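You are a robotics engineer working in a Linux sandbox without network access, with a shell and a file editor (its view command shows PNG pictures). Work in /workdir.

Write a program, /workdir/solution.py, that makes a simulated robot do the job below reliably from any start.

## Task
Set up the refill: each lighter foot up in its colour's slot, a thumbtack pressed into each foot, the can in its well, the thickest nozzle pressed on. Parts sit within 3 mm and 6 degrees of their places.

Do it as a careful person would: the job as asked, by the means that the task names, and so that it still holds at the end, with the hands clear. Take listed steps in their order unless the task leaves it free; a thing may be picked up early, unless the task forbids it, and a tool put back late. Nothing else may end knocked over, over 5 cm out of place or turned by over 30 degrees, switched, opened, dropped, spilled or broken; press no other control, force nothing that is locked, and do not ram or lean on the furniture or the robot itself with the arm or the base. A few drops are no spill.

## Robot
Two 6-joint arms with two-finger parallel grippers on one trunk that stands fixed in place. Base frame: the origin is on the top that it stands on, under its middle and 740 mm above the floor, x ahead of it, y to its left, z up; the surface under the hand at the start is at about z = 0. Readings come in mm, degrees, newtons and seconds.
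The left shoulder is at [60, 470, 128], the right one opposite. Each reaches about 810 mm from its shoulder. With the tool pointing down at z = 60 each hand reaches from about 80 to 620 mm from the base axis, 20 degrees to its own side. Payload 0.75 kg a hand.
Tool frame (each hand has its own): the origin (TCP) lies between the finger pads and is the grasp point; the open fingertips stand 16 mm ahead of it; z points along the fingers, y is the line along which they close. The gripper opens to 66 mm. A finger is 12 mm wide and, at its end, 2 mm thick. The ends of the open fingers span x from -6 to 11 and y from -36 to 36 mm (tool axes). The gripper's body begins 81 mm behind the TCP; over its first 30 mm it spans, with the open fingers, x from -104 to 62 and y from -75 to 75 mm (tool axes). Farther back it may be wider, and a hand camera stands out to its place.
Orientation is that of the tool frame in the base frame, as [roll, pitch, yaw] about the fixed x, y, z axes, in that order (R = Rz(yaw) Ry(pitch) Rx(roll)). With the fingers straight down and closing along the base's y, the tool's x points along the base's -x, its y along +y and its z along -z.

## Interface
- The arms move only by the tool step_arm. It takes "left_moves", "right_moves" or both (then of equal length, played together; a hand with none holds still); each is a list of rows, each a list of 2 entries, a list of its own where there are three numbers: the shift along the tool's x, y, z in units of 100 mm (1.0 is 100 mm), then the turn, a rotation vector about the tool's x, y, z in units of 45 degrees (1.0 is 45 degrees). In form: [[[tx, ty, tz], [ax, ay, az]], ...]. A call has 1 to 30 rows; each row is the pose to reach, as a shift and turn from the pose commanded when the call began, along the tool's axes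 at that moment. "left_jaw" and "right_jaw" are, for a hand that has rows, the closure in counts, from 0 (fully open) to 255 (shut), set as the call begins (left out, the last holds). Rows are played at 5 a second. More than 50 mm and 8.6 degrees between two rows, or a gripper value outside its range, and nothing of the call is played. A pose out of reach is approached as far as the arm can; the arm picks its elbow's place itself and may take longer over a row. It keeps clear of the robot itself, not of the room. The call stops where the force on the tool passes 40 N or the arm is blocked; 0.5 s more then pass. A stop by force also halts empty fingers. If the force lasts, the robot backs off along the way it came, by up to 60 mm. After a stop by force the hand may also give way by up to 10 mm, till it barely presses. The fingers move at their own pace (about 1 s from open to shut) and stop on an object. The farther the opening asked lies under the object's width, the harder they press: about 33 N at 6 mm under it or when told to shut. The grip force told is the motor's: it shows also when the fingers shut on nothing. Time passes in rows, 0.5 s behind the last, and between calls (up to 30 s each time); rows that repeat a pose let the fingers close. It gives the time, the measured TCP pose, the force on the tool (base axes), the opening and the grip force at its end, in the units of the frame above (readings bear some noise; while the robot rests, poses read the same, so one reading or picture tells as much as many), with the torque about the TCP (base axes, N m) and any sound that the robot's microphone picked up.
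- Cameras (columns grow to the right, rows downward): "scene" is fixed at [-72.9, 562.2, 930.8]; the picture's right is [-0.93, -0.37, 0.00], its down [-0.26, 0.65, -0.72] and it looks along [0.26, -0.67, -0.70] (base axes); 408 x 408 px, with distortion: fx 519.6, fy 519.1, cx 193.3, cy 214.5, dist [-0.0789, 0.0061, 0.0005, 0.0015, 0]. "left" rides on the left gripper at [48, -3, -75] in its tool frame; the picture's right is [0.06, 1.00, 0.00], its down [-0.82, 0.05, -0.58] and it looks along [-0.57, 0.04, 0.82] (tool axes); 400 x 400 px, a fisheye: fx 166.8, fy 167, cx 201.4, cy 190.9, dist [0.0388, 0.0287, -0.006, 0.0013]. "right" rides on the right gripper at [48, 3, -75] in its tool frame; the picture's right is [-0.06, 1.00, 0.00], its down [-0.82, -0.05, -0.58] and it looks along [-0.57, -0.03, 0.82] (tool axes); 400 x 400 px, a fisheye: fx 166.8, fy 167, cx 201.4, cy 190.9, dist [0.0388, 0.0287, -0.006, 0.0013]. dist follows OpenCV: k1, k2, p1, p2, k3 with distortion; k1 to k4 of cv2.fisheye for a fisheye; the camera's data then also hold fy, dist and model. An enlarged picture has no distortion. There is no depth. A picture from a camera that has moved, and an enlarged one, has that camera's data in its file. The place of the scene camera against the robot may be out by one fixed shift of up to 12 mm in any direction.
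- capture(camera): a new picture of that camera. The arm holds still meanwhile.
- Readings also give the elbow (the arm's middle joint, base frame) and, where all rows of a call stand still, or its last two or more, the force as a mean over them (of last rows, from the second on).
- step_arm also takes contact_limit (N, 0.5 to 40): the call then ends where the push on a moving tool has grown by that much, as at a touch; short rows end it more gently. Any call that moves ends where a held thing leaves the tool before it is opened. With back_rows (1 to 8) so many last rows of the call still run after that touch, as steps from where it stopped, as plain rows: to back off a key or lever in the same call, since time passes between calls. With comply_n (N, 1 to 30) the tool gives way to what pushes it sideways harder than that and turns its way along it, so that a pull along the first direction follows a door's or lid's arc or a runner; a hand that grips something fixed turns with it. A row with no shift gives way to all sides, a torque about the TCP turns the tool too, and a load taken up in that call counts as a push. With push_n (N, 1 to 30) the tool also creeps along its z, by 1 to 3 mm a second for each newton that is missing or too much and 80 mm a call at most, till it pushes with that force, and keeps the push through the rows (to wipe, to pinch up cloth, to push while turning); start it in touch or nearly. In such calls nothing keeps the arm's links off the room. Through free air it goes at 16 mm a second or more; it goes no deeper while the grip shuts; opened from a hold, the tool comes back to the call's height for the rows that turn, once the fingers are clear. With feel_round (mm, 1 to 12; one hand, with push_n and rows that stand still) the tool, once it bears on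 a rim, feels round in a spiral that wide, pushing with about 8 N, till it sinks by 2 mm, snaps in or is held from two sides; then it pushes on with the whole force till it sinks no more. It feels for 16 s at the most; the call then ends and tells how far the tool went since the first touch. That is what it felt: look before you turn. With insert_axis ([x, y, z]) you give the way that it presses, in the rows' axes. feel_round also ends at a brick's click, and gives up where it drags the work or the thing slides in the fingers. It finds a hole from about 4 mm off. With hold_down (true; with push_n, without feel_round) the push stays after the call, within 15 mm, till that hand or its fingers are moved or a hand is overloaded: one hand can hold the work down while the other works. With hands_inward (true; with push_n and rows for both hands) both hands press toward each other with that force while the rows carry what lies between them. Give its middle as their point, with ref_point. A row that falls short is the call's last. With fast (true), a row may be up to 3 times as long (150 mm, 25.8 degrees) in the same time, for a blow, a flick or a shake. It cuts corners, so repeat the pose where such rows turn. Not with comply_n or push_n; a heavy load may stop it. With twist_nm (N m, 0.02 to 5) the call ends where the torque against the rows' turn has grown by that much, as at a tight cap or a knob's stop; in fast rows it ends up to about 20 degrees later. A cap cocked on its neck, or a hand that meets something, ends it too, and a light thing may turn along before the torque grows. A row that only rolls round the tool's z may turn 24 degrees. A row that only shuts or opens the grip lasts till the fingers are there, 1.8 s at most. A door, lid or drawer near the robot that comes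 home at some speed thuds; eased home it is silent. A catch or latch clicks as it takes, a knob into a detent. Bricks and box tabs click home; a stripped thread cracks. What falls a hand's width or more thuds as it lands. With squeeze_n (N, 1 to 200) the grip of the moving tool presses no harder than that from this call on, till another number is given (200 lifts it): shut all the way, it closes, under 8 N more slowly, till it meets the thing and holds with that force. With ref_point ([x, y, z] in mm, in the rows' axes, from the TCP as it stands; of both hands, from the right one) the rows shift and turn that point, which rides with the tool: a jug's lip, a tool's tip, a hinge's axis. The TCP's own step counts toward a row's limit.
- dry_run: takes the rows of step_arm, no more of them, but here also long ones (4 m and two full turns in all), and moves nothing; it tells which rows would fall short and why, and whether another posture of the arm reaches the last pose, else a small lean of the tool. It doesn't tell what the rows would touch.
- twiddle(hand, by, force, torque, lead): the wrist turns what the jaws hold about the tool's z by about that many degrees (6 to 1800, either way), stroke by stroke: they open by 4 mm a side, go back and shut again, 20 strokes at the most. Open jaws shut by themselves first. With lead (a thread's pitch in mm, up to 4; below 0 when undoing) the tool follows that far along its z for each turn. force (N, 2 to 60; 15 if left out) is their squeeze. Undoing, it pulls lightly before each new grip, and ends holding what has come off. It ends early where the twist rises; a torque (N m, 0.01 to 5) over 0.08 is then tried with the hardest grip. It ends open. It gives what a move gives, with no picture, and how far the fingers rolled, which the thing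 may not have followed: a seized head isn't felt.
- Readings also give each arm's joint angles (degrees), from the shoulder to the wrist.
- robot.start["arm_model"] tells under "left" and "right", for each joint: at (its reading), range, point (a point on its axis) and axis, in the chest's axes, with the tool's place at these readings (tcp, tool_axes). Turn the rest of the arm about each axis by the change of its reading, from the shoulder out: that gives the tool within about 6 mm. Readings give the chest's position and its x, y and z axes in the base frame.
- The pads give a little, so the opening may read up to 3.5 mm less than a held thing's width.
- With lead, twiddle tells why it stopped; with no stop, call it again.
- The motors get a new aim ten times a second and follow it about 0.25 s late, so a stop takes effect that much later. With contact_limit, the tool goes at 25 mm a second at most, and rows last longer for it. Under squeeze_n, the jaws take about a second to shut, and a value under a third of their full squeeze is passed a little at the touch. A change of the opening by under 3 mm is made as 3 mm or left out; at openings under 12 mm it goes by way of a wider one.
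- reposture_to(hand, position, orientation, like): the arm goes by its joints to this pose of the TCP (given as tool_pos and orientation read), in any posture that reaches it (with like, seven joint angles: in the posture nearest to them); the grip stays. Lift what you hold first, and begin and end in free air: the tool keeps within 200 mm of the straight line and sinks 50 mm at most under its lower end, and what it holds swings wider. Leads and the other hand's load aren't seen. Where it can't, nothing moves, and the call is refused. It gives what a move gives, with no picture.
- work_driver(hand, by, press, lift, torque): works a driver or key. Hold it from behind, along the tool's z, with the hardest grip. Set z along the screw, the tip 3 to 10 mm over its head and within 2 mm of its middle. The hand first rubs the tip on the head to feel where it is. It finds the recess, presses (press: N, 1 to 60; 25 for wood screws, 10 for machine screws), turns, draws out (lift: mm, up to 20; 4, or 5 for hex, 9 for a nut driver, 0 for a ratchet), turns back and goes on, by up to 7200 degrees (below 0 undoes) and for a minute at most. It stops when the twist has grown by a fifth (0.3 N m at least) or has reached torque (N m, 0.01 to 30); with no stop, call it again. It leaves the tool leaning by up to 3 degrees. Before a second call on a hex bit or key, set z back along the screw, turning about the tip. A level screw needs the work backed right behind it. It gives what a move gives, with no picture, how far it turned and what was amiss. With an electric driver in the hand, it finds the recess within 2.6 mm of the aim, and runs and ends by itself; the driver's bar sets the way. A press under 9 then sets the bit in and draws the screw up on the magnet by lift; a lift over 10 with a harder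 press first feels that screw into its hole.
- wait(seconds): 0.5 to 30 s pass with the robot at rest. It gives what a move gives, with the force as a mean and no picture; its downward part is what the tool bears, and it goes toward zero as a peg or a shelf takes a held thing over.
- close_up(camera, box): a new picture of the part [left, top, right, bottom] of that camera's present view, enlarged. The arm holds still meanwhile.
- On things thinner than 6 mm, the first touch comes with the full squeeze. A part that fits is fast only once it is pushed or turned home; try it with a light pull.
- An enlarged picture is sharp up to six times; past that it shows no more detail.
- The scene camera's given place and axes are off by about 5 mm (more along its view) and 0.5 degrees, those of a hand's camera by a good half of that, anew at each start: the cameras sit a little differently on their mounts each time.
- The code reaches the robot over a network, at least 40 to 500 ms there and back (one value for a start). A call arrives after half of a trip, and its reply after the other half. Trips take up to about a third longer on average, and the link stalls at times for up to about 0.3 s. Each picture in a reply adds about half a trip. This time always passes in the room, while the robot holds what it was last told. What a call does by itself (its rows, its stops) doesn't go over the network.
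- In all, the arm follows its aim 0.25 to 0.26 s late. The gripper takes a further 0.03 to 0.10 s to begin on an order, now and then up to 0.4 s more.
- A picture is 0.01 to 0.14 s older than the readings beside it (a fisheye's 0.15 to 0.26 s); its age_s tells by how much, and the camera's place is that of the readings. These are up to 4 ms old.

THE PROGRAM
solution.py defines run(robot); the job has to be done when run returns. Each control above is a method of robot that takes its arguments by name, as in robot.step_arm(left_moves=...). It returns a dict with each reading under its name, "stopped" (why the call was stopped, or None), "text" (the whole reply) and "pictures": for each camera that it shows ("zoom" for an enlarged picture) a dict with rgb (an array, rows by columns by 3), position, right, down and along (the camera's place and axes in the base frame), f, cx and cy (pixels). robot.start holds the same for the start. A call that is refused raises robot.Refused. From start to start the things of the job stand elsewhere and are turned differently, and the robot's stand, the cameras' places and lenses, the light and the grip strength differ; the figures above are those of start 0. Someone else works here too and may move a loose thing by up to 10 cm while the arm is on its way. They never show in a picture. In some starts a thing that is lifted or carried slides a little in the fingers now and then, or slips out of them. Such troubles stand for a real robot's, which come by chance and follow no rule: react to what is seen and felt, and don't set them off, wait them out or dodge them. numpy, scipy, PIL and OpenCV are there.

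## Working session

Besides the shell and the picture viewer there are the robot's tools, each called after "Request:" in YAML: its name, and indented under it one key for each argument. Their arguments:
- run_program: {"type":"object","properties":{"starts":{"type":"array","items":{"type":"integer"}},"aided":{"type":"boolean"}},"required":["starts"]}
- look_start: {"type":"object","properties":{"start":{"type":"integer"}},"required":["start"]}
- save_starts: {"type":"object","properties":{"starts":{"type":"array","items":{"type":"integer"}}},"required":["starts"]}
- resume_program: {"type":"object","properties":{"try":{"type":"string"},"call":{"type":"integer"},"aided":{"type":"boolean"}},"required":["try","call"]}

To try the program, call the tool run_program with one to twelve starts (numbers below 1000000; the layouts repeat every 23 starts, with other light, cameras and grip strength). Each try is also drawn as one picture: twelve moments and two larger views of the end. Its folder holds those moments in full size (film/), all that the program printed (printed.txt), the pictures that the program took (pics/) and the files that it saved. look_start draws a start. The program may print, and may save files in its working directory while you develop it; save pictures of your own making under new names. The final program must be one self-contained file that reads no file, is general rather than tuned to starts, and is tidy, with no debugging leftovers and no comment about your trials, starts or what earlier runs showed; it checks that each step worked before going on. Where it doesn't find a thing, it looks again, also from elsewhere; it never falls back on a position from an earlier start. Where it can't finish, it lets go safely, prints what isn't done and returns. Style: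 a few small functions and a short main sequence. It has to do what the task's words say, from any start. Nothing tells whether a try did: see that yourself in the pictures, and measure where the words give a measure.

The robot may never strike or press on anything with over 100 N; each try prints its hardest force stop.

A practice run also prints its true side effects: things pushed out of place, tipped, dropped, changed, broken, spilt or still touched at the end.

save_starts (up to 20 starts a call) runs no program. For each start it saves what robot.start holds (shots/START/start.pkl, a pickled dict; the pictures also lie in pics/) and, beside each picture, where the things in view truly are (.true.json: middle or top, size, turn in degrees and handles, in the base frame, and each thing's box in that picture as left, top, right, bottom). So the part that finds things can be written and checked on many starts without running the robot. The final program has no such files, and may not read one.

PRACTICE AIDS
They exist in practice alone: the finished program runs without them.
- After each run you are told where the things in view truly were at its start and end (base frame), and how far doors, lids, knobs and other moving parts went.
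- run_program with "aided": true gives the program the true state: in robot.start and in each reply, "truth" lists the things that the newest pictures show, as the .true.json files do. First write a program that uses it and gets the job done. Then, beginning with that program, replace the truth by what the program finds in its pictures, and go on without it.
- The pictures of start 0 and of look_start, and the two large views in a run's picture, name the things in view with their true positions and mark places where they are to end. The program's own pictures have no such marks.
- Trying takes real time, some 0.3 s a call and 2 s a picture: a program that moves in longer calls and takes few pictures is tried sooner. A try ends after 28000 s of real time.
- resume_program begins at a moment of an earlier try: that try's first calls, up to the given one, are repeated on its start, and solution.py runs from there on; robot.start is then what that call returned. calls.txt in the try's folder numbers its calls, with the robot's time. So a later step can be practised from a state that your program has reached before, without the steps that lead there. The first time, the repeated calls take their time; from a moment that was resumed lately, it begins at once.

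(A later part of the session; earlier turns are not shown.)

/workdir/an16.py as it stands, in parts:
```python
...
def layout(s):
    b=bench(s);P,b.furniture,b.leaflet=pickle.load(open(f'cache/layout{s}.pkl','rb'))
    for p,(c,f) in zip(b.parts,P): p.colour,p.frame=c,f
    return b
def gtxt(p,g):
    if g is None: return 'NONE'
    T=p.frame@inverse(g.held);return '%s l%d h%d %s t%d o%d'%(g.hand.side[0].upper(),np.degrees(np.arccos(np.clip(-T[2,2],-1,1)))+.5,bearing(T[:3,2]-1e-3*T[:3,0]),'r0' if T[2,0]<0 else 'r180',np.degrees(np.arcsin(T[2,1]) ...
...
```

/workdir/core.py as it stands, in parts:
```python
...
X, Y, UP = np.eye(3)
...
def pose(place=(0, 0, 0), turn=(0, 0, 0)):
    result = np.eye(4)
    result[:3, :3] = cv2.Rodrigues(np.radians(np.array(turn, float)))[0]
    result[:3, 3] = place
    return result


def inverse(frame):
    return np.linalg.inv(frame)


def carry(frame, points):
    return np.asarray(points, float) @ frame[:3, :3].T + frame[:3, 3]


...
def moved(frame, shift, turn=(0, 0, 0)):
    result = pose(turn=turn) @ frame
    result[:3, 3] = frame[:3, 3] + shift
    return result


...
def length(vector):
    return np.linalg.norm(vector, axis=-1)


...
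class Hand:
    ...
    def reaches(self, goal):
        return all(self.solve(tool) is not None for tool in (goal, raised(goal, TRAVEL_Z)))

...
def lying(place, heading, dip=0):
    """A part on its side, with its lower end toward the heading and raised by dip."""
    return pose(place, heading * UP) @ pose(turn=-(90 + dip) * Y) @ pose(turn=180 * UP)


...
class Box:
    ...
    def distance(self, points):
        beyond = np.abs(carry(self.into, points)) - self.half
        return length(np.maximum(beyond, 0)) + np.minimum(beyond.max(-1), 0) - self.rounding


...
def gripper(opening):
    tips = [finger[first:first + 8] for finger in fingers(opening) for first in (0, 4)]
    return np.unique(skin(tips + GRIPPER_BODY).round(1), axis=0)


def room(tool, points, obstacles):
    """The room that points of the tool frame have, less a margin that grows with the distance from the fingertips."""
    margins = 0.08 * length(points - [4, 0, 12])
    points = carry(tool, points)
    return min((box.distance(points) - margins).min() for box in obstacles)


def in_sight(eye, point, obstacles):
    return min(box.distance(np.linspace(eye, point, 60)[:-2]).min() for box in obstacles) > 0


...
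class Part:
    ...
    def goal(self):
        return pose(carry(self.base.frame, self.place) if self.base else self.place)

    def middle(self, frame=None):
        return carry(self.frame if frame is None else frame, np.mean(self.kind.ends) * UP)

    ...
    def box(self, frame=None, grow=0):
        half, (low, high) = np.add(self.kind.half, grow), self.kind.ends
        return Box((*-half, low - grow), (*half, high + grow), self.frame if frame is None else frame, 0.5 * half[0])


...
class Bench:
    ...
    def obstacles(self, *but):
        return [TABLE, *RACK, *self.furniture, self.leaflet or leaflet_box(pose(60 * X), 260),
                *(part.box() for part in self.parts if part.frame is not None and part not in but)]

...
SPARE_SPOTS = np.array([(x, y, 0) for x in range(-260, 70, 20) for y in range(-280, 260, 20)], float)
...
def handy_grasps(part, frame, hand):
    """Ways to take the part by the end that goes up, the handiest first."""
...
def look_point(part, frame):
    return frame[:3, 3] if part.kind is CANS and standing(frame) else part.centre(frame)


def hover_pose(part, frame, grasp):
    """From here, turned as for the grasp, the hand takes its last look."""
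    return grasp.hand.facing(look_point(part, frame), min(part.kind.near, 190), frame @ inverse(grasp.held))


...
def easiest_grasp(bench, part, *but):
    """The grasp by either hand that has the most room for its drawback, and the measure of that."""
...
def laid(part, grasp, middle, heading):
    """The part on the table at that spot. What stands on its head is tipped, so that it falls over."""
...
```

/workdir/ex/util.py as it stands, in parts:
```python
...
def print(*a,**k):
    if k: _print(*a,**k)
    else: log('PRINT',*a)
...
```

```bash
cd /workdir; cat src/d_rack.py src/e_shape.py src/f_room.py
```

```text
# ---------------------------------------------------------------- the rack, and calibration on it
# From here on the origin lies on the table under the rack's middle, x away from the robot, y to the left.

RACK_TOP, RACK_FLOOR = 36, 6
PATCH_X, SLOT_X, SLOT_YS, WELL = -22, 6, (-10, 40, 90), (0, -75)
COLOURS = ("red", "yellow", "purple")
PATCH_EDGES = np.concatenate([polygon_edges(rectangle(PATCH_X, y, RACK_TOP + 0.5, 18, 28), 3) for y in SLOT_YS])
RACK_EDGES = np.concatenate([PATCH_EDGES, polygon_edges(rectangle(-0.1, 0, RACK_TOP, 71.7, 229.5), 5),
                             polygon_edges(rectangle(-110.1, 0, 14, 29.8, 249.6), 8)])


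def table_grey(view):
    pixels = view.rgb.reshape(-1, 3).astype(float)
    dull = (np.ptp(pixels, axis=1) < 0.35 * pixels.max(1)) & (pixels.max(1) > 60)
    return np.median(pixels[dull], 0)


def patch_rows(view):
    """Poses of the rack that would explain three coloured patches in a row."""
    spots = [[o.mean(0) for o in blobs(view, coloured(view, c), RACK_TOP, 280, 750)] for c in COLOURS]
    for row in itertools.product(*spots):
        left, middle, right = sorted(row, key=lambda spot: -spot[1])
        if abs(length(left - right) - 100) < 14 and length(left + right - 2 * middle) < 10:
            yield pose(middle, (bearing(left - right) - 90) * UP) @ pose((-PATCH_X, -SLOT_YS[1], -RACK_TOP))


def sight_rack(view, guesses):
    """The rack's pose as this view has it, with a weight for its six values; None if it isn't seen well."""
    best, best_share = None, 0.6
    for rack in guesses:
        for edges, tilt, reaches in ((PATCH_EDGES, 0.7, (8, 6, 4)), (RACK_EDGES, 4, (8, 6, 4, 3, 2))):
            rack, doubt, share = fit_edges([view], rack, [20, 20, 20, tilt, tilt, 4], lambda *_: edges, reaches)
        if share > best_share:
            doubt += np.diag([0.25, 0.25, 0.25, 0.05, 0.05, 0.05]) ** 2
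            best, best_share = (rack, inverse(np.linalg.cholesky(doubt))), share
    return best


def calibrate(hand, sightings):
    """Finds the arm's faults and its base's pose that agree best with its sightings of the rack."""
    spread = np.r_[FAULT_SPREAD, 50, 50, 0.5, 1]

    def base(v):
        return pose(v[-4:-1], v[-1] * UP)

    def misses(v):
        faults = v[:-4]
        return [weight @ gap(np.eye(4), base(v) @ hand.correction(view.joints, faults) @ view.read @ hand.seat(faults) @ seen)
                for view, seen, weight in sightings]
    usual = np.r_[0 * hand.faults, hand.base[:2, 3], 0, 0]
    now = np.r_[hand.faults, hand.base[:3, 3], bearing(hand.base[:, 0])]
    values = least_squares(lambda v: np.r_[np.ravel(misses(v)), (v - usual) / spread], now,
                           x_scale=spread, loss="soft_l1", f_scale=2, ftol=1e-4).x
    hand.faults, hand.base = values[:-4], base(values)


def slot_colours(views):
    """The colours of the patches beside the slots."""
    shown = {(colour, y): sum(np.sum(coloured(view, colour) & view.painted([rectangle(PATCH_X, y, RACK_TOP, 14, 24)])) for view in views)
             for colour in COLOURS for y in SLOT_YS}
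    return max(itertools.permutations(COLOURS), key=lambda order: sum(shown[pair] for pair in zip(order, SLOT_YS)))


# Heading, lean, roll and distance of the looks at the rack.
RACK_LOOKS = {
    "right": [(0, -10, 0, 290), (0, 0, 60, 290), (0, 0, 100, 280), (45, 20, 130, 290), (60, 40, 60, 300),
              (60, 20, 0, 270), (90, 25, -40, 280), (45, 20, -120, 280), (0, 0, -50, 280), (-30, 25, -30, 280),
              (-60, 20, 30, 280), (0, 15, 0, 260), (0, 38, 0, 300)],
    "left": [(-80, 35, 0, 310), (-80, 40, 60, 320), (-50, 35, 0, 310), (-40, 45, 40, 350), (-80, 35, -60, 310),
             (-90, 45, 0, 340), (-80, 50, -130, 330), (-110, 45, 0, 360)]}


def learn_arm(hand):
    """Looks at the rack from many sides and calibrates the arm on it."""
    middle, sightings = np.array([-30, 0, 30]), []
    for heading, lean, roll, distance in RACK_LOOKS[hand.side]:
        goal = hand.facing(middle, distance, tool_pose(middle, heading, lean, roll))
        if not hand.reaches(goal):
            continue
        hand.follow(hand.route(goal, TRAVEL_Z))
        hand.wait(1)
        view = hand.look(middle, 130 if sightings else 220)
        found = sight_rack(view, [np.eye(4), *patch_rows(view)])
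        if found:
            sightings.append((view, inverse(view.camera) @ found[0], found[1]))
            calibrate(hand, sightings)
    if len(sightings) < 4:
        raise Trouble(f"the {hand.side} hand doesn't see the rack")
    hand.grey = np.median([view.grey for view, _, _ in sightings], 0)


# ---------------------------------------------------------------- shapes, and fitting them to pictures
# A shape is a list of convex pieces. A part's z points up once it is in its place.

def turned(*pieces, flat=1.0):
    """A solid of revolution from pieces of (height, radius), flattened along x."""
    angles = np.linspace(0, 2 * np.pi, 32, endpoint=False)
    return [np.concatenate([np.c_[flat * r * np.cos(angles), r * np.sin(angles), np.full(32, z)] for z, r in piece])
            for piece in pieces]


def block(low, high):
    return np.array(list(itertools.product(*zip(low, high))), float)


LIGHTER = turned([(0, 12.0), (-1, 12.4), (-70, 12.4)], flat=0.555)
TACK = turned([(0, 4.45), (0.8, 4.45), (2.3, 3.6), (3.7, 2.3)], [(3.7, 2.3), (9.8, 2)],
              [(9.8, 2), (10.4, 3), (11.4, 3.65), (12.1, 3.65), (12.9, 3.2), (13.1, 1.5)])
PIN = turned([(0, 0.55), (-7.6, 0.55), (-9, 0.05)])
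NOZZLE = turned([(0, 3.7), (0.6, 3.8), (3.2, 3.65), (4.6, 2.65)], [(4.6, 2.65), (10.8, 2.55), (13, 1.7)])
CAN = turned([(-125.3, 19.3), (-12.6, 19.3)])
CAN_TOP = turned([(-12.6, 19.6), (-9.5, 19.6)], [(-9.5, 17.5), (-2.3, 12.5)], [(-2.3, 13.55), (0, 13.55)], [(0, 1.4), (12.1, 1.4)])
ON_TABLE = (10, 10, 0, 0, 0, 30)  # the spread of a thing that can only slide and turn on its support


def silhouette(view, frame, shape, bare=()):
    """Pairs of points close together on the shape's outline, as far as the view shows it beside the bare pieces."""
    hulls = [piece[cv2.convexHull(view.pixels(carry(frame, piece)).astype(np.float32), returnPoints=False)[:, 0]] for piece in shape]
    pairs = np.concatenate([polygon_edges(hull, np.ptp(hull, axis=0).max() / 30) for hull in hulls])
    inner = cv2.erode(view.painted([carry(frame, piece) for piece in shape]).astype(np.uint8), np.ones((5, 5))) > 0
    return view.shown(frame, pairs, inner | view.painted([carry(frame, piece) for piece in bare], 1))


def fit_masks(views, masks, kind, frame, spread):
    """Moves the outline of the kind's coloured part onto the masks' outlines."""
    fields = {view: np.subtract(*(cv2.distanceTransform(side.astype(np.uint8), cv2.DIST_L2, 5).clip(0, 400) for side in (~mask, mask)))
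              for view, mask in zip(views, masks)}

    def match(view, at, _):
        return (silhouette(view, at, kind.shape, kind.bare)[:, 0],
                lambda pixels: map_coordinates(fields[view], pixels.T[::-1], float, 1, "nearest") / 8)
    return fit_pose(views, frame, spread, match, (15, 6, 2.2, 1.1))[0]


def agreement(views, masks, kind, frame):
    """How well the kind's coloured part in this frame agrees with the masks (0 to 1)."""
    shared, joint = 0, 1
    pieces, bare = ([carry(frame, piece) for piece in shape] for shape in (kind.shape, kind.bare))
    for view, mask in zip(views, masks):
        inside, near, shown = view.painted(pieces), view.painted(pieces, 12), ~(view.hidden() | view.painted(bare))
        shared += np.sum(inside & mask & shown)
        joint += np.sum((inside | mask & near) & shown)
    return shared / joint


def fit_silhouette(views, kind, frame, spread, reaches):
    """Moves the kind's outline onto the edges in the views."""
    return fit_edges(views, frame, spread, lambda view, at: silhouette(view, at, kind.shape + kind.bare), reaches)[0]


def find_pin(views, masks, kind, frame):
    """Fits a held thumbtack to the first view, tipped in several ways, and slides it along that view's ray
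    till its pin lies on a thin streak in the second."""
    (front, side), fits = views, []
    for tip in (0, -17, 17, -32, 32):
        guess = fit_masks([front], masks, kind, frame @ pose(6.5 * UP, tip * Y) @ pose(-6.5 * UP), (1.5, 1, 1.5, 1.5, 1.5, 0))
        ray = guess[:3, 3] - front.camera[:3, 3]
        shifts = np.arange(-6, 6, 0.15)[:, None] * ray / length(ray)
        pins = carry(guess, np.linspace(-7.5, -3, 14)[:, None] * UP) + shifts[:, None]
        left, middle, right = (side.sample(side.pixels(pins + across * side.camera[:3, 0])) for across in (-1, 0, 1))
        streak = gaussian_filter1d(np.percentile(np.sqrt(((middle - left) * (middle - right)).sum(-1).clip(0)), 35, axis=1), 2)
        guess = moved(guess, shifts[np.argmax(streak)] * (streak.max() > 8))
        fits.append((agreement(views, masks, kind, guess) + min(streak.max(), 25) / 300 - 0.03 * (tip != 0), guess))
    return max(fits, key=lambda fit: fit[0])[1]


def mask_of(view, colour):
    """Where the view shows the colour, without specks and without the holes that highlights and labels leave."""
    if colour == "black":
        value = cv2.GaussianBlur((view.rgb / view.grey).max(2), (0, 0), 0.8)
        around = cv2.morphologyEx(value, cv2.MORPH_CLOSE, np.ones((max(21, int(10 / view.scale) | 1),) * 2))
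        mask = value < np.clip(0.45 * around, 0.24, 0.45)
    else:
        mask = cv2.morphologyEx(coloured(view, colour).astype(np.uint8), cv2.MORPH_CLOSE, np.ones((3, 3))) > 0
    mask = cv2.morphologyEx((mask & ~view.hidden()).astype(np.uint8), cv2.MORPH_OPEN, np.ones((3, 3)))
    if colour == "blue" and mask.any():
        cv2.fillConvexPoly(mask, cv2.convexHull(cv2.findNonZero(mask)), 1)
    return binary_fill_holes(mask)


def lying(place, heading, dip=0):
    """A part on its side, with its lower end toward the heading and raised by dip."""
    return pose(place, heading * UP) @ pose(turn=-(90 + dip) * Y) @ pose(turn=180 * UP)


def can_edges(view, frame):
    """The rims and the stem of the can's top, as far as they face this view."""
    front = bearing(carry(inverse(frame), view.camera[:3, 3]))
    rims = []
    for radius, z, span in ((19.6, -9.5, 90), (17.5, -9.5, 90), (19.6, -12.6, 55), (13.55, 0, 175),
                            (10.9, 0, 175), (13.55, -2.3, 55), (4.85, 0, 100), (1.4, 12.1, 160)):
        angles = np.radians(front + np.linspace(-span, span, 8 + int(radius * span / 90)))[:, None] + [0, 0.01]
        rims.append(np.stack([radius * np.cos(angles), radius * np.sin(angles), np.full(angles.shape, z)], -1))
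    sides = [carry(pose(turn=front * UP), polygon_edges([(0, y, 1.7), (0, y, 10.7)], 1.2, False)) for y in (1.4, -1.4)]
    return view.shown(frame, np.concatenate(rims + sides))


def fit_can(views, frame, spread):
    """Searches round the frame for the can's top, each view at its own best height.
    Gives its pose and the share of its rims that is on an edge."""
    shifts = np.stack(np.meshgrid(*(np.arange(-2 * reach, 2 * reach + 0.5) for reach in spread[:3]), indexing="ij"), -1)
    strengths = [edge_strength(view, carry(frame, can_edges(view, frame)) + shifts[..., None, None, :]) - 0.02 * length(shifts)
                 for view in views]
    best = np.unravel_index(np.argmax(sum(strength.max(2) for strength in strengths)), shifts.shape[:2])
    found = [shifts[best][np.argmax(strength[best])] for strength in strengths]
    views[-1].camera = moved(views[-1].camera, found[0] - found[-1])
    return fit_edges(views, moved(frame, found[0]), (*spread[:3], 0, 0, 0), can_edges, (5, 3, 2, 2))[::2]


# ---------------------------------------------------------------- room to move

class Box:
    """An obstacle: a box in a frame, with rounded edges."""

    def __init__(self, low, high, frame=np.eye(4), rounding=0):
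        self.corners, self.rounding = carry(frame, block(low, high)), rounding
        self.into = inverse(frame @ pose(np.add(low, high) / 2))
        self.half = np.subtract(high, low) / 2 - rounding

    def distance(self, points):
        beyond = np.abs(carry(self.into, points)) - self.half
        return length(np.maximum(beyond, 0)) + np.minimum(beyond.max(-1), 0) - self.rounding


TABLE = Box((-900, -900, -99), (900, 900, -5))
RACK = [Box((-36, -115, -20), (36, 115, RACK_TOP)), Box((-125, -125, -20), (-95, 125, 14)),
        Box((-10, -134, -20), (10, 134, 2))]  # the block, the strip for the nozzles, the brackets
OTHER_NOZZLES = Box((-115, -110, 0), (-105, -20, 28))
NEXT_BENCH = [Box((-250, 395, -20), (400, 900, 175)), Box((140, 270, -20), (400, 900, 270))]
ANYWHERE = Box((-330, -400, -20), (140, 330, 145))  # where the can may stand while it hasn't been found
OPEN_AIR = {"right": (-90, -60, 220), "left": (-90, 260, 220)}
GRIPPER_BODY = [block((-40, -76, -105), (30, 76, -75)), block((30, -22, -97), (62, 22, -73)),
                block((-104, -25, -120), (-40, 25, -88)), block((-118, -25, -140), (-40, 25, -120)),
                block((-38, -38, -240), (38, 38, -105))]


def post(frame, radius, height):
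    """An eight-sided post."""
    return [Box((-radius, -0.42 * radius, -20), (radius, 0.42 * radius, height), frame @ pose(turn=turn * UP))
            for turn in (0, 45, 90, 135)]


def fingers(opening):
    """The two fingers in the tool frame."""
    finger = np.array([(x, y, z) for z, xs, ys in ((16.7, (-1.2, 8.9), (0, 1.4)), (-25, (-21, 20), (3.8, 23)),
                                                   (-50, (-28, 28), (6, 28))) for x in xs for y in ys])
    return [(finger + opening / 2 * Y) * [1, side, 1] for side in (1, -1)]


def skin(pieces, shares=(0, 0.05, 0.12, 0.22, 0.35, 0.5, 0.67, 0.84, 1)):
    """Points along the lines between each piece's corners."""
    lines = np.array([pair for piece in pieces for pair in itertools.combinations(piece, 2)])
    return np.concatenate([lines[:, 0] + share * (lines[:, 1] - lines[:, 0]) for share in shares])


@functools.cache
def gripper(opening):
    tips = [finger[first:first + 8] for finger in fingers(opening) for first in (0, 4)]
    return np.unique(skin(tips + GRIPPER_BODY).round(1), axis=0)


def room(tool, points, obstacles):
    """The room that points of the tool frame have, less a margin that grows with the distance from the fingertips."""
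    margins = 0.08 * length(points - [4, 0, 12])
    points = carry(tool, points)
    return min((box.distance(points) - margins).min() for box in obstacles)


def in_sight(eye, point, obstacles):
    return min(box.distance(np.linspace(eye, point, 60)[:-2]).min() for box in obstacles) > 0


def best_floor(hand, goal, obstacles, points):
    """The lowest height at which the hand can cross to the goal with ease, and the room that it then has."""
    rooms = {}
    for floor in range(70, 340, 30):
        path = hand.route(goal, floor)
        rooms[floor] = min(room(tool, points, obstacles) for tool in path[::2] + path[-1:])
        if rooms[floor] > 15:
            break
    return max(rooms.items(), key=lambda item: item[1])


def travel(hand, goal, obstacles, points):
    """Goes up, across and down to the goal. Where there is no room to turn on the way, it turns in the open."""
    stops = [goal]
    if best_floor(hand, goal, obstacles, points)[1] < min(8, room(goal, points, obstacles) - 1):
        detour = [moved(tool, OPEN_AIR[hand.side] - tool[:3, 3]) for tool in (hand.where(), goal)]
        stops = [stop for stop in detour if hand.solve(stop) is not None] + stops
    for stop in stops:
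        floor, spare = best_floor(hand, stop, obstacles, points)
        if spare < -3:
            raise Trouble(f"the {hand.side} hand has no free way to {stop[:3, 3].round()}")
        if hand.where()[2, 3] < floor:
            hand.move(raised(hand.where(), floor))
        hand.follow(hand.route(stop, floor))
    hand.move(goal)


def viewpoint(hand, point, distance, obstacles, slant):
    """A free pose from which the hand's camera sees the point, about so many degrees from straight above."""
    here, points = hand.where(), gripper(66)
    goals = [hand.facing(point, distance, tool_pose(point, heading, lean, roll)) for heading in range(0, 360, 30)
             for lean in (0, 12, 25, 40) for roll in (0, 90, 180, 270) if lean or not roll]

    def cost(goal):
        return abs(np.degrees(np.arccos(-goal[2, :3] @ SIGHT)) - slant) + 0.1 * length(gap(here, goal)[3:])
    for goal in sorted(goals, key=cost):
        if (in_sight(carry(goal, hand.mount[:3, 3]), point, obstacles) and room(goal, points, obstacles) > 15
                and hand.reaches(goal)):
            return goal
    return None
```

```bash
cd /workdir; cat src/g_find.py src/h_bench.py src/j_seat.py
```

```text
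# ---------------------------------------------------------------- the parts, and finding them in a picture

class Kind(NamedTuple):
    name: str
    shape: list  # its coloured part
    bare: list  # its other pieces
    ends: tuple  # lowest and highest z of all of it
    half: tuple  # half its size along x and y
    rest: tuple  # lying: the height of its origin, and how far its lower end is raised (degrees)
    metal: tuple  # the z range of its metal end
    leans: tuple  # how far the tool leans to pick it up standing, the best first
    grip: float  # the z at which it is gripped
    widths: tuple  # what the opening reads when it is held
    entry: float  # how deep it goes into its place
    leeway: float  # how exactly it has to be aimed
    swivel: float  # how far it may turn in the fingers
    near: float  # the distance for a close look


LIGHTERS = Kind("lighter", LIGHTER, [], (-81, 0), (6.9, 12.4), (6.9, 0), (-80, -72), (), -16, (20, 27), 30, 0.9, 12, 190)
TACKS = Kind("thumbtack", TACK, PIN, (-9, 13.1), (4.5, 4.5), (4.45, 4), (), (), 7.5, (2.5, 9.5), 9, 0.6, 12, 150)
NOZZLES = Kind("nozzle", NOZZLE, [], (0, 13), (3.8, 3.8), (3.8, 11), (), (0, 15, 30, 42), 11.5, (2, 8), 6, 0.4, 0.2, 150)
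CANS = Kind("can", CAN, CAN_TOP, (-127.3, 12.1), (19.6, 19.6), (19.6, 0), (-5, 10), (0, 20), -26, (34, 41), 30, 0.8, 12, 260)


class Part:
    """A part that belongs at a place in the frame of its base: another part, or else the rack."""

    def __init__(self, kind, colour, place, base=None):
        self.kind, self.colour, self.place, self.base = kind, colour, place, base
        self.frame, self.hints, self.seated, self.done, self.tries = None, [], False, False, 0

    @property
    def name(self):
        return f"{self.colour} {self.kind.name}" + (f" on the {self.base.name}" if self.base else "")

    def goal(self):
        return pose(carry(self.base.frame, self.place) if self.base else self.place)

    def middle(self, frame=None):
        return carry(self.frame if frame is None else frame, np.mean(self.kind.ends) * UP)

    def centre(self, frame):
        """The middle of its coloured part."""
        heights = np.vstack(self.kind.shape)[:, 2]
        return carry(frame, (heights.min() + heights.max()) / 2 * UP)

    def level(self, frame):
        """The height of what it rests on."""
        return frame[2, 3] + self.kind.ends[0] if standing(frame) else carry(frame, np.vstack(self.kind.shape))[:, 2].min()

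    def box(self, frame=None, grow=0):
        half, (low, high) = np.add(self.kind.half, grow), self.kind.ends
        return Box((*-half, low - grow), (*half, high + grow), self.frame if frame is None else frame, 0.5 * half[0])


def standing(frame):
    return frame[2, 2] > 0.7


def in_well(point):
    return length(point[:2] - WELL) < 23


def level_under(view, pixel):
    """The height of the surface that the view shows at the pixel."""
    if in_well(view.on_level(pixel, RACK_TOP)):
        return RACK_FLOOR
    for box in RACK:
        top = box.corners[:, 2].max()
        if box.distance(view.on_level(pixel, top + 4) - 5 * UP) < 0:
            return top
    return 0


def metal_end(view, kind, frame):
    """How busy the picture is where the part's metal end would be."""
    grid = np.array([(kind.half[0] * np.sign(frame[2, 0]) / 2, y, z)
                     for y in np.linspace(-0.8, 0.8, 12) * kind.half[1] for z in np.linspace(*kind.metal, 6)])
    return length(np.diff(view.sample(view.pixels(carry(frame, grid))).reshape(12, 6, 3), axis=0)).mean()


def fit_patch(view, mask, kind, frame, spread=ON_TABLE):
    frame = fit_masks([view], [mask], kind, frame, spread)
    return frame, agreement([view], [mask], kind, frame)


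def fit_outline(view, mask, kind, pixels):
    """The pose in which a part of that kind best explains a patch of the mask, with its score."""
    level, (height, dip) = level_under(view, pixels.mean(0)), kind.rest
    outline = view.on_level(pixels, level + height)
    centre, along = outline.mean(0), np.linalg.svd(outline - outline.mean(0), full_matrices=False)[2][0]
    middle = np.mean([extreme(np.vstack(kind.shape)[:, 2]) for extreme in (min, max)])
    guesses = [lying(centre, bearing(way), dip) @ pose(-middle * UP) for way in (along, -along)]
    fits = [fit_patch(view, mask, kind, moved(guess, (level + height - guess[2, 3]) * UP)) for guess in guesses]
    fits = [max(fits, key=lambda fit: metal_end(view, kind, fit[0]) if kind.metal else fit[1])]
    if kind.leans or kind is TACKS:  # it may stand; a thumbtack on its head
        turn, above = (180, kind.ends[1] - middle) if kind is TACKS else (0, middle - kind.ends[0])
        guess = pose(view.on_level(pixels.mean(0), level + above), turn * X) @ pose(-middle * UP)
        fits.append(fit_patch(view, mask, kind, guess, (above, above, 0, 0, 0, 0)))
    return max(fits, key=lambda fit: fit[1])


def spot(view, part):
    """Poses, each with its score, in which the view may show the part."""
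    kind, mask = part.kind, mask_of(view, part.colour)
    if kind is CANS:
        return [fit_outline(view, mask, kind, np.argwhere(mask)[:, ::-1])] if mask.sum() > 200 else []
    area = np.ptp(np.vstack(kind.shape)[:, 2]) * 2 * kind.half[1]
    return [fit_outline(view, mask, kind, view.pixels(outline)) for outline in blobs(view, mask, kind.half[0], 0.15 * area, 2.5 * area)]


def leaflet_box(frame, half_width):
    """The leaflet, which leans back from its lower edge at the frame."""
    return Box((0, -half_width, 0), (120, half_width, 300), frame @ pose(turn=27 * Y))


def find_leaflet(views):
    """The leaflet's lower edge is the long straight step from the table up to its brighter paper."""
    xs, ys = np.arange(45, 260, 2.0), np.arange(-420, 360, 10.0)
    points = np.stack(np.meshgrid(xs, ys, [0], indexing="ij"), -1)[:, :, 0]
    total, count = np.zeros((2, *points.shape[:2]))
    for view in views:
        hidden = cv2.remap(view.painted(view.covers, 10).astype(np.uint8), view.pixels(points).astype(np.float32), None, 0)
        seen = view.holds(points, 6) & (hidden == 0)
        far, near = (view.sample(view.pixels(points + 3 * side * X)).mean(-1) + 1 for side in (1, -1))
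        total += seen * np.clip(np.log(far / near), -0.3, 0.3)
        count += seen
    steps, edges = total / np.maximum(count, 1), []
    for x, turn in itertools.product(xs, range(-25, 26)):
        line = x - ys * np.tan(np.radians(turn))
        sums = np.convolve(map_coordinates(steps, [(line - xs[0]) / 2, range(len(ys))], order=1), np.ones(42), "same")
        edges.append((sums.max(), line[sums.argmax()], ys[sums.argmax()] - 5, turn))
    strength, x, y, turn = max(edges)
    return leaflet_box(pose((x - 2, y, 0), turn * UP), 222) if strength > 4 else None


def find_clutter(views, known):
    """Boxes round the wooden things that don't belong to the job."""
    boxes = []
    for view in views:
        for outline in blobs(view, mask_of(view, "wood") & ~view.painted([box.corners for box in known], 6), 12, 2100, 20000):
            middle, size, turn = cv2.minAreaRect(outline[:, :2].astype(np.float32))
            half = np.divide(size, 2)
            boxes.append(Box((*-half, -20), (*half, 38), pose((*middle, 0), turn * UP)))
    return boxes


# ---------------------------------------------------------------- the bench, and what lies where on it

STATIONS = [(x, y, 45) for row, y in enumerate((-250, -90, 70, 230)) for x in (55, -95, -245)[::(-1) ** row]]
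SURVEYS = [((0, 0, 0), 0), ((-50, 60, 0), 15), ((40, -60, 0), 30)]  # shift of the stations, slant of the looks
SLOTS = Box((-10, -30, 0), (22, 110, 60))


class Bench:
    """The two hands, the parts of the job and all else that is in their way."""

    def __init__(self, robot):
        self.right, self.left = Hand(robot, "right"), Hand(robot, "left")
        self.lighters = [Part(LIGHTERS, colour, (SLOT_X, y, RACK_FLOOR + 81)) for colour, y in zip(COLOURS, SLOT_YS)]
        self.tacks = [Part(TACKS, "green", (0, 0, 0), lighter) for lighter in self.lighters]
        self.can = Part(CANS, "blue", (*WELL, RACK_FLOOR + 127.3))
        self.nozzle = Part(NOZZLES, "black", (0, 0, 6.7), self.can)
        self.parts = [*self.lighters, *self.tacks, self.can, self.nozzle]
        self.furniture, self.leaflet = [OTHER_NOZZLES, *NEXT_BENCH], None
        self.missed = []  # tool poses in which a grasp has failed

    def obstacles(self, *but):
        return [TABLE, *RACK, *self.furniture, self.leaflet or leaflet_box(pose(60 * X), 260),
                *(part.box() for part in self.parts if part.frame is not None and part not in but)]

    def go(self, hand, goal):
        """Brings the hand, and the part that it may hold, to the goal."""
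        part, points = hand.part, gripper(float(hand.read("width")))
        if part:
            points = np.r_[points, skin([part.box(hand.held).corners])]
        travel(hand, goal, self.obstacles(part) + [ANYWHERE] * (self.can.frame is None), points)
        hand.resting = False

    def rest(self, hand):
        if not hand.resting:
            self.go(hand, hand.base @ hand.home)
            hand.resting = True

    def use(self, hand):
        """Takes the other hand out of this one's way."""
        self.rest(self.left if hand is self.right else self.right)

    def look(self, point, distance, radius, slant=0):
        """A picture of the point by the handier hand; None if neither gets there."""
        for hand in (self.right, self.left)[::1 if point[1] < 170 else -1]:
            goal = viewpoint(hand, point, distance, self.obstacles(), slant)
            if goal is not None:
                self.use(hand)
                hand.jaws(66)
                self.go(hand, goal)
                hand.wait(1)
                return hand.look(point, radius)
        return None

    def sightings(self, part, views):
        """Where the views may show the part, each pose with its score, the likeliest first."""
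        others = [other for other in self.parts if other.frame is not None and other is not part]
        for view in views:
            view.covers += [self.leaflet.corners] + [other.box(grow=3 * (part.kind in (other.kind, NOZZLES))).corners
                                                     for other in others if other.seated]
        taken = [*self.furniture[1:], *(other.box(grow=4 * (part.kind is NOZZLES)) for other in others)]
        taken += [SLOTS] * (part.kind is NOZZLES)
        fits = [fit for view in views for fit in spot(view, part)
                if all(box.distance(part.middle(fit[0])) > 0 for box in taken)]
        return sorted(fits, key=lambda fit: -fit[1])


def survey(bench, shift, slant):
    """Looks over the whole bench and notes for each loose part where it may be."""
    loose = [part for part in (bench.can, *bench.lighters, *bench.tacks, bench.nozzle) if not part.seated]
    for part in loose:
        part.frame = None
    views = [view for view in (bench.look(np.add(station, shift), 270, 130, slant) for station in STATIONS) if view]
    if bench.leaflet is None:
        bench.leaflet = find_leaflet(views) or leaflet_box(pose(120 * X), 260)
        bench.furniture += find_clutter(views, (bench.leaflet, *RACK))
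        for lighter, colour in zip(bench.lighters, slot_colours(views)):
            lighter.colour = colour
    for part in loose:
        part.hints = []
        for frame, score in bench.sightings(part, views):
            if (score > 0.4 or part.kind is CANS) and all(length(part.middle(frame) - part.middle(h)) > 15 for h in part.hints):
                part.hints.append(frame)
        if part.kind is CANS:
            confirm(bench, part)
        elif part.hints:
            part.frame = part.hints[0]


def refit(views, part, frame, spread):
    """The part's pose near the frame, and how well it is seen."""
    kind = part.kind
    if kind is CANS and standing(frame):
        frame, share = fit_can(views, frame, spread)
        if spread[4] > 1:
            frame = fit_edges(views, frame, spread, lambda view, at: np.r_[can_edges(view, at), silhouette(view, at, CAN, CAN_TOP)], (10, 8, 6, 4, 3))[0]
        return frame, share + 0.25
    masks = [mask_of(view, part.colour) for view in views]
    if kind is TACKS and len(views) == 2 and not part.seated:
        frame = find_pin(views, masks, kind, frame)
    else:
        frame = fit_masks(views, masks, kind, frame, spread)
    if len(views) == 2:
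        frame = fit_silhouette(views, kind, frame, spread, (6, 4, 3, 2))
    return frame, agreement(views, masks, kind, frame)


def close_look(bench, part, frame):
    """The part as a close look at the frame shows it, with its score."""
    kind = part.kind
    view = bench.look(part.middle(frame), kind.near + 20, 30 + np.ptp(kind.ends) / 2, 35 * (kind is CANS and standing(frame)))
    return (bench.sightings(part, [view] if view else []) + [(frame, 0)])[0]


def confirm(bench, part):
    """Takes close looks at the places where the part may be, till one of them shows it."""
    while part.hints:
        hint, part.frame = part.hints.pop(0), None
        frame, score = close_look(bench, part, hint)
        if score > 0.4 and (length(part.middle(frame) - part.middle(hint)) > 25 or standing(frame) != standing(hint)):
            frame, score = close_look(bench, part, frame)
        if part.kind is CANS and score > 0.4 and standing(frame):
            view = bench.look(frame[:3, 3], 190, 45, 25)
            frame, score = refit([view], part, frame, (10, 10, 0, 0, 0, 0)) if view else (frame, 0)
        if score > 0.66:
            part.frame, part.hints = frame, [frame]
            return True
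    part.frame = None
    return False


def find(bench, part):
    for shift, slant in SURVEYS:
        if confirm(bench, part):
            return
        survey(bench, shift, slant)
    if not confirm(bench, part):
        raise Lost(f"the {part.name} is nowhere to be seen")


# ---------------------------------------------------------------- putting a part into its place

IN_RACK, ON_BASE = (2, 2, 2, 0.3, 0.3, 3), (2, 2, 3, 4, 4, 0)  # spreads of a pose


def watch(bench, part):
    """Brings the left camera to where it sees the part's place from the side."""
    hand, point = bench.left, part.goal()[:3, 3] - 27 * UP * (part.kind is CANS)
    goals = [hand.facing(point, distance, tool_pose(point, -90, 53)) for distance in range(220, 400, 30)]
    bench.go(hand, next((goal for goal in goals if hand.reaches(goal)), goals[-1]))
    hand.wait(1)
    bench.right.wait(0.5)


def measure(bench, part, frame, spread):
    """The part's pose near the frame as both hands' cameras see it; None if they don't."""
    height, radius = {"lighter": (-30, 55), "can": (-5, 30) if part.seated else (-57, 85)}.get(part.kind.name, (5, 18))
    views = [hand.look(carry(frame, height * UP), radius) for hand in (bench.right, bench.left)]
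    views[1].covers += views[0].covers + [other.box(grow=1).corners for other in bench.parts
                                          if other.seated and other.frame[1, 3] > frame[1, 3] + 20]
    for view in views if part.kind is LIGHTERS else ():
        y = part.place[1]
        view.covers.append(np.array(rectangle(PATCH_X, y, RACK_TOP, 20, 30)))
        if part.seated and view.camera[2, 2] > -0.9:
            view.covers.append(block((SLOT_X - 8, y - 14, 10), (SLOT_X + 8, y + 14, RACK_TOP + 2)))
    height = views[1].camera[2, 3]
    frame, score = refit(views, part, frame, spread)
    if score < (0.4 if part.kind is TACKS and not part.seated else 0.55):
        return None
    return moved(frame, (height - views[1].camera[2, 3]) / 2 * UP)


def aim(bench, part, goal):
    """Brings the held part just over its goal, by the cameras. Gives the goal as they see it."""
    hand, kind = bench.right, part.kind
    bench.go(hand, moved(goal, (kind.entry + 14) * UP) @ inverse(hand.held))
    watch(bench, part)
    if part.base:
        frame = measure(bench, part.base, pose(part.base.frame[:3, 3]), IN_RACK)
        if frame is None:
            part.base.done = False
            raise Trouble(f"the {part.base.name} isn't in its place")
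        goal = moved(goal, carry(frame, part.place) - goal[:3, 3])
    over, end = moved(goal, (kind.entry + 3) * UP), kind.ends[0] * UP
    for _ in range(4):
        frame = measure(bench, part, hand.where() @ hand.held, (3, 1.5, 3, kind.swivel / 4, kind.swivel, 0))
        if frame is None or not holding(hand, part) or seating(bench, part, inverse(hand.where()) @ frame) is None:
            raise Trouble(f"the {part.name} doesn't sit well in the hand")
        hand.held = inverse(hand.where()) @ frame
        if length((carry(frame, end) - carry(over, end)) * [1, 1, 0.3]) < 1.3 * kind.leeway and frame[2, 2] > 0.997:
            break
        hand.close_in(over @ inverse(hand.held), kind.leeway, carry(hand.held, end), 8)
    return goal


def insert(bench, part):
    """Lowers the held part into its place. Where it stops short, it is lifted and aimed anew."""
    hand, kind = bench.right, part.kind
    for _ in range(8):
        goal = seating(bench, part, hand.held)
        if goal is None:
            break
        tool = aim(bench, part, goal) @ inverse(hand.held)
        left = hand.push(tool, 6)
        if part.base is None and left > 6:
            left = hand.feel_in(tool, 9)
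        elif kind is TACKS and 5 < left < kind.entry - 1:
            left = hand.push(tool, 8)
        if left < 0.6 * kind.entry + (kind is TACKS) and holding(hand, part):
            part.frame, part.seated = moved(goal, left * UP), True
            return release(hand, 2 * kind.half[1])
        hand.move(moved(hand.where(), 15 * UP), 0.5)
    raise Trouble(f"the {part.name} doesn't go in")


def inspect(bench, part):
    """Looks at the seated part with both cameras. Tells whether it sits where it should."""
    hand, lighter = bench.right, part.kind is LIGHTERS
    top = part.frame[:3, 3] if lighter else look_point(part, part.frame)
    hand.jaws(66)
    for heading, lean in ((0, -11.5 if lighter else 30), (20, 10), (-20, 20)):
        if not hand.reaches(hand.facing(top, 160, tool_pose(top, heading, lean))):
            continue
        bench.go(hand, hand.facing(top, 160, tool_pose(top, heading, lean)))
        watch(bench, part)
        frame = measure(bench, part, pose(part.frame[:3, 3]), ON_BASE if part.base else IN_RACK)
        if frame is not None:
            part.frame = frame
            return length(frame[:3, 3] - part.goal()[:3, 3]) < (4 if lighter else 2.7) and frame[2, 2] > np.cos(np.radians(5))
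    part.seated, part.frame = False, None
    raise Trouble(f"the {part.name} isn't in its place")


def settle(bench, part):
    """Grips the seated part from straight above, across the way it leans, which squares it, and pushes it home."""
    hand, kind, goal = bench.right, part.kind, part.goal()
    point = carry(part.frame, (-4 if kind is LIGHTERS else kind.grip) * UP)
    point[:2] = (point[:2] + goal[:2, 3]) / 2
    leans_x = abs(part.frame[0, 2]) > abs(part.frame[1, 2]) + 0.04
    tool = pinch(point, 4.5, 90 if kind is LIGHTERS or leans_x else 0)
    bench.rest(bench.left)
    hand.jaws(2 * kind.half[0] + 16)
    bench.go(hand, moved(tool, 45 * UP))
    hand.move(moved(tool, 15 * UP), 0.6)
    hand.close_in(tool, 0.7)
    hand.grip(gently=kind is NOZZLES)
    tool = moved(tool, goal[:3, 3] - [*point[:2], part.frame[2, 3]])
    hand.push(tool, 30 if part.base else 4)
    if hand.reply.get("heard"):
        part.frame = goal
    release(hand, 2 * kind.half[0])


def finish(bench, part):
    """Sees to it that the seated part is square and home. A thumbtack and the nozzle are heard to snap home."""
    inspect(bench, part)
    for attempt in range(3):
        settle(bench, part)
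        part.done = inspect(bench, part) and (part.base is None or "snap" in bench.right.sounds or attempt == 2)
        if part.done:
            return
    raise Trouble(f"the {part.name} doesn't sit right")
```

```bash
cd /workdir; cat mock.py; cat an16.py; grep -n -E "spare_place|= |install|PRINT" tmp/mock15/log.txt | sed -n 1,60p | cut -c1-150
```

```text
# smoke test of the control flow on an ideal kinematic robot: mock.py LAYOUT [seed for mishaps]
import sys,os,pickle,types,numpy as np,random
D='/workdir/tmp/mock'+sys.argv[1];os.makedirs(D,exist_ok=True);os.chdir(D);sys.path.insert(0,'/workdir')
s=int(sys.argv[1]);rnd=random.Random(int(sys.argv[2])) if len(sys.argv)>2 else None
src=open('/workdir/solution.py').read();i=src.find('# ---- dev harness');core,har=(src[:i],src[i:]) if i>0 else (src,'')
G={'__name__':'sol'};exec(compile(core,'solution.py','exec'),G);globals().update({k:v for k,v in G.items() if k[0]!='_'})
S=pickle.load(open(f'/workdir/shots/{s}/start.pkl','rb'));P,furn,leaf=pickle.load(open(f'/workdir/cache/layout{s}.pkl','rb'))
W=[dict(colour=c,frame=f) for c,f in P if f is not None];HS={};HELD={}
class Robot:
    start=S;Refused=type('Refused',(Exception,),{});state={k:v for k,v in S.items() if k!='pictures'}
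    def wait(r,seconds): r.state=dict(r.state,time_s=r.state['time_s']+seconds,stopped=None,heard=None);return r.state
    def dry_run(r,**k): return {'text':'ok'}
    def step_arm(r,**k):
        side='left' if 'left_moves' in k else 'right';h=HS[side];rows=k[side+'_moves'];assert 0<len(rows)<=30
        d=np.diff(np.r_[np.zeros((1,2,3)),rows],axis=0);assert length(d[:,0]).max()<.5 and length(d[:,1]).max()*45<8.9,(length(d[:,0]).max(),length(d[:,1]).max()*45)
        T=h.read_pose()@pose(np.multiply(rows[-1][0],100),np.multiply(rows[-1][1],45));st=dict(r.state,stopped=None,heard=None);st['time_s']+=.5+len(rows)/5
        q=h.solve(h.base@T,-25);st[side+'_contact_force']=[0,0,0.]
        if q is not None: st[side+'_joint angles']=np.insert(q,2,0).tolist()
        st[side+'_tool_pos']=T[:3,3].tolist();st[side+'_orientation']=Rotation.from_matrix(T[:3,:3]).as_euler('xyz',True).tolist();T=h.base@T
        if side in HELD:
            w,held=HELD[side];w['frame']=T@held;z=w['frame'][2,3];home=next((p for p in B0[0].parts if p.colour==w['colour'] and length(p.goal()[:2,3]-w['frame'][:2,3])<3),None) if standing(w['frame']) and w['frame'][0,3]>-9 and abs(w['frame'][1,3])<99 else None
            if home and z<home.goal()[2,3]+.8: st[side+'_contact_force']=[0,0,6.5 if k.get('squeeze_n') else 40];st['heard']='snap';w['frame'][2,3]=home.goal()[2,3];HELD[side]=(dict(w),held)
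            if rnd and rnd.random()<.02 and not home and z>100 and w['colour'] in('green','black'):
                w['frame']=lying((*(T[:2,3]+[rnd.gauss(0,40),rnd.gauss(0,40)]),4.45),rnd.uniform(0,360),4) if rnd.random()<.6 or w['colour']=='black' else pose((-60,T[1,3],13.1),180*X)
                if RACK[0].distance(w['frame'][:3,3])<3: w['frame'][2,3]+=36
                del HELD[side];st['stopped']='the held thing left the tool';st[side+'_width']=0.
        j=k.get(side+'_jaw')
        if j==255:
            w=min(W,key=lambda w:length(w['frame'][:3,3]-T[:3,3])*(.3 if w['colour'] not in('green','black') else 1)+50*(w['colour']!=WANT[0]));HELD[side]=w,inverse(T)@w['frame'];st[side+'_width']={'green':7.5,'black':4,'blue':38}.get(w['colour'],24)
        elif j is not None:
            st[side+'_width']=66*(1-j/255);w=HELD.pop(side,[None])[0]
            if w and -.95<w['frame'][2,2]<.7: w['frame']=lying((*w['frame'][:2,3],{'green':4.45,'black':3.8,'blue':19.6}.get(w['colour'],6.9)),bearing(-w['frame'][:3,2]))
        r.state=st;return st
WANT=[None];B0=[None]
def look(h,point,radius):
    v=View(dict(rgb=np.zeros((40,40,3),np.uint8),f=40,cx=20,cy=20),h.where()@h.seat());v.grey=np.ones(3);v.scale=1;v.point,v.radius=point,radius;return v
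def spot(v,p): return [(w['frame'].copy(),.9) for w in W if w['colour']==p.colour and length((p.middle(w['frame'])-v.point)[:2])<v.radius and not(standing(w['frame']) and w['frame'][2,3]>80 and RACK[0].distance(w['frame'][:3,3]*[1,1,0])<0)]
def refit(views,p,f,spread):
    WANT[0]=p.colour;w=min((w for w in W if w['colour']==p.colour),key=lambda w:length(w['frame'][:3,3]-f[:3,3]));F=w['frame'].copy()
    if abs(F[2,2])>.7: F=moved(f,F[:3,3]-f[:3,3])
    return F,.9*(length(F[:3,3]-f[:3,3])<12)
init=Bench.__init__
def binit(b,r):
    init(b,r);B0[0]=b;HS.update(left=b.left,right=b.right)
def learn(h):
    key='_'.join(str(x) for x in S['pictures']['right']['position']);h.base=pickle.load(open(f'/workdir/cache/{h.side}_{key}.pkl','rb'))[1];h.grey=np.ones(3)
Bench.__init__=binit;Hand.look=look;Hand.correction=lambda *a:np.eye(4)
G.update(spot=spot,refit=refit,find_leaflet=lambda v:leaf,find_clutter=lambda *a:furn[15:],slot_colours=lambda v:[c for c,f in P[:3]],learn_arm=learn)
exec(compile('\n'*core.count('\n')+har,'solution.py','exec'),G);G['note']=lambda *a:None;G.get('CAP',[0])[0]=9000
G['run'](Robot())
if har: os.system("grep -E 'PRINT|end real|Error' log.txt | cut -c1-140 | tail -12")
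from an12 import *
def layout(s):
    b=bench(s);P,b.furniture,b.leaflet=pickle.load(open(f'cache/layout{s}.pkl','rb'))
    for p,(c,f) in zip(b.parts,P): p.colour,p.frame=c,f
    return b
def gtxt(p,g):
    if g is None: return 'NONE'
    T=p.frame@inverse(g.held);return '%s l%d h%d %s t%d o%d'%(g.hand.side[0].upper(),np.degrees(np.arccos(np.clip(-T[2,2],-1,1)))+.5,bearing(T[:3,2]-1e-3*T[:3,0]),'r0' if T[2,0]<0 else 'r180',np.degrees(np.arcsin(T[2,1])),g.opening)
def clear(b,p,o):
    t=time.time();g,e=easiest_grasp(b,p);s='%s%s'%(p.kind.name[:3],p.middle()[:2].astype(int))
    if e<1: o.append('%s %.1f %s %.0fs'%(s,e,gtxt(p,g),time.time()-t))
    if g is None: return False
    f=spare_place(b,p,g)
    if f is p.frame: o.append(s+' NOPLACE');return False
    p.frame=f;return True
if __name__=='__main__':
  for s in map(int,sys.argv[1:]):
    t=time.time();b=layout(s);o=[];n=0
    if WORK_ZONE.distance(b.can.middle())<0: clear(b,b.can,o);n+=1
    for p in (*b.tacks,b.nozzle):
        if p.frame is not None and SLOTS.distance(p.middle())<85 and not in_well(p.middle()): clear(b,p,o);n+=1
    for p in b.parts:
        if p.frame is None or in_well(p.middle()): continue
        for k in range(4):
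            if final_grasp(b,p): break
            n+=1
            if not clear(b,p,o): break
        if k>1: o.append('%s x%d'%(p.kind.name[:3],k))
        p.frame=p.goal();p.seated=True
    print(s,'%.0fs n%d'%(time.time()-t,n),' | '.join(o).replace('[ ','[').replace('  ',' '),flush=True)
4:  69 #59   = None 
18:  84 #73     = <right open54> 3.54 
23: 103 #84     = None [-49. 220. 116.] head24 lean23 roll0 w38.0
24: 103 #84    spare_place blue can <right open54>
25: 103 #86     = [-260.   -40.   127.3] tilt[ 0. -0.] yaw-0 
34: 143 #122     = <right open28> 2.37 
41: 173 #140     = None [76. 50. 12.] head-157 lean0 roll0 w4.0
42: 173 #140    spare_place black nozzle <right open28>
43: 173 #142     = [ -33.6 -160.     4.6] down0 
45: 200 #161  install purple lighter
54: 229 #185    = None [ -28. -265.    9.] head83 lean40 roll180 w24.0
63: 279 #225    = True 
71: 326 #251    = True 
72: 327 #253  install yellow lighter
81: 364 #279    = None [-101. -248.    9.] head129 lean40 roll180 w24.0
90: 412 #318    = True 
98: 457 #342    = True 
99: 458 #344  install red lighter
108: 496 #369    = None [  67. -232.    9.] head96 lean40 roll180 w24.0
117: 543 #408    = True 
125: 586 #432    = True 
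126: 587 #434  install tack purple lighter
131: 605 #446     = <right open24> 3.57 
138: 628 #463     = None [  56. -126.   12.] head161 lean8 roll180 w7.5
139: 628 #463    spare_place tack purple lighter <right open24>
140: 628 #465     = [  21.4 -178.6    4.5] down45 
149: 675 #505    = None [  12. -188.    9.] head45 lean40 roll180 w7.5
159: 717 #541    = True 
167: 759 #567    = True 
168: 760 #569  install tack yellow lighter
173: 778 #584     = <right open39> 2.13 
180: 806 #602     = None [ -78. -116.   12.] head167 lean0 roll0 w7.5
181: 806 #602    spare_place tack yellow lighter <right open39>
182: 806 #604     = [-100.  -178.     4.5] down90 
191: 859 #644    = None [-101. -191.    9.] head90 lean40 roll180 w7.5
201: 899 #679    = True 
209: 939 #703    = True 
210: 940 #705  install tack red lighter
215: 960 #716     = <right open24> 3.78 
222: 987 #734     = None [-146.  180.   12.] head138 lean0 roll0 w7.5
223: 987 #734    spare_place tack red lighter <right open24>
224: 987 #736     = [-180.   118.     4.5] down-90 
229:1023 #762     = <right open24> 3.74 
236:1047 #779     = None [-180.  121.   12.] head-90 lean0 roll0 w7.5
237:1047 #779    spare_place tack red lighter <right open24>
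238:1047 #781     = [-141.4  181.4    4.5] down135 
243:1099 #811     = <right open24> 3.74 
250:1126 #830     = None [-139.  179.   12.] head135 lean0 roll0 w7.5
251:1126 #830    spare_place tack red lighter <right open24>
252:1126 #832     = [-180.   117.9    4.5] down-90 
257:1162 #858     = <right open24> 3.74 
264:1186 #875     = None [-180.  121.   12.] head-90 lean0 roll0 w7.5
265:1186 #875    spare_place tack red lighter <right open24>
266:1186 #877     = [-141.4  181.4    4.5] down135 
269:1212 #894  PRINT Trouble: the green thumbtack on the red lighter lies awkwardly.
270:1213 #896  install tack red lighter
275:1239 #909     = <right open24> 3.74 
282:1267 #928     = None [-139.  179.   12.] head135 lean0 roll0 w7.5
283:1267 #928    spare_place tack red lighter <right open24>
284:1267 #930     = [-180.   117.9    4.5] down-90 
```

```bash
cd /workdir; cat > an21.py <<'E'
from an16 import *
import collections
b=layout(15)
for p in b.parts[:5]: p.frame=p.goal();p.seated=True
b.can.frame=pose((-260,-40,127.3));b.nozzle.frame=lying((-33.6,-160,4.6),0,11)
p=b.tacks[2];p.frame=lying((-147,181,4.45),138,4)
g,e=easiest_grasp(b,p);print(gtxt(p,g),e)
obst=b.obstacles(p);later=obst+[l.box(l.goal(),14) for l in b.lighters]
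free=np.min([box.distance(SPARE_SPOTS+5*UP) for box in later[1:]],0)
away=length(SPARE_SPOTS-p.middle());costs=np.maximum(away,200-2*away)-20*np.minimum(free-np.ptp(p.kind.ends)/2-30,0)+200*(SPARE_SPOTS[:,0]<-230)
spots=SPARE_SPOTS[np.argsort(costs)]
def why(part,frame,grasp,obstacles,least):
    hand,points=grasp.hand,gripper(round(grasp.opening));tool,hover=frame@inverse(grasp.held),hover_pose(part,frame,grasp)
    for n,stop in enumerate((tool,moved(tool,20*UP),moved(tool,45*UP),hover)):
        R=[room(stop,points,[o]) for o in obstacles]
        if min(R)<=least: return 'room%d/%d'%(n,np.argmin(R))
    if not in_sight(carry(hover,hand.mount[:3,3]),look_point(part,frame),obstacles): return 'sight'
    if not hand.reaches(tool): return 'reach'
    if not hand.reaches(hover): return 'reachhover'
    return 'ok'
print(spots[:130].min(0),spots[:130].max(0),len(obst))
for h in (45,0,90,-45):
    C=collections.Counter()
    for m in spots[:130]:
        pl=laid(p,g,m,h);then=handy_grasps(p,pl,b.right)[0]
        C[why(p,pl,g,obst,-1),why(p,pl,then,later,1)]+=1
    print(h,C.most_common(8))
E
python an21.py
```

```text
R l0 h138 r0 t0 o24 3.783295113507622
[-260. -140.    0.] [ 60. 240.   0.] 28
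45 [(('ok', 'room0/26'), 21), (('room0/26', 'room0/26'), 11), (('reach', 'room0/18'), 9), (('reach', 'ok'), 8), (('reach', 'room0/2'), 7), (('room0/15', 'room0/18'), 5), (('reach', 'room0/30'), 5), (('ok', 'room0/18'), 4)]
0 [(('room0/26', 'room0/26'), 19), (('ok', 'room0/18'), 14), (('ok', 'room0/16'), 11), (('ok', 'room0/26'), 10), (('reach', 'room0/16'), 8), (('ok', 'room0/17'), 8), (('reach', 'room0/17'), 7), (('reach', 'room0/15'), 6)]
90 [(('ok', 'room0/26'), 16), (('reach', 'room0/2'), 14), (('reach', 'room0/1'), 12), (('room0/26', 'room0/26'), 10), (('reach', 'room0/29'), 8), (('reach', 'room0/30'), 6), (('room0/15', 'room0/26'), 6), (('ok', 'room0/2'), 5)]
-45 [(('reach', 'room0/19'), 18), (('reach', 'room0/5'), 14), (('ok', 'room0/16'), 13), (('room0/26', 'room0/26'), 10), (('ok', 'room0/15'), 9), (('ok', 'reach'), 9), (('reach', 'room3/5'), 7), (('reach', 'reach'), 7)]
```

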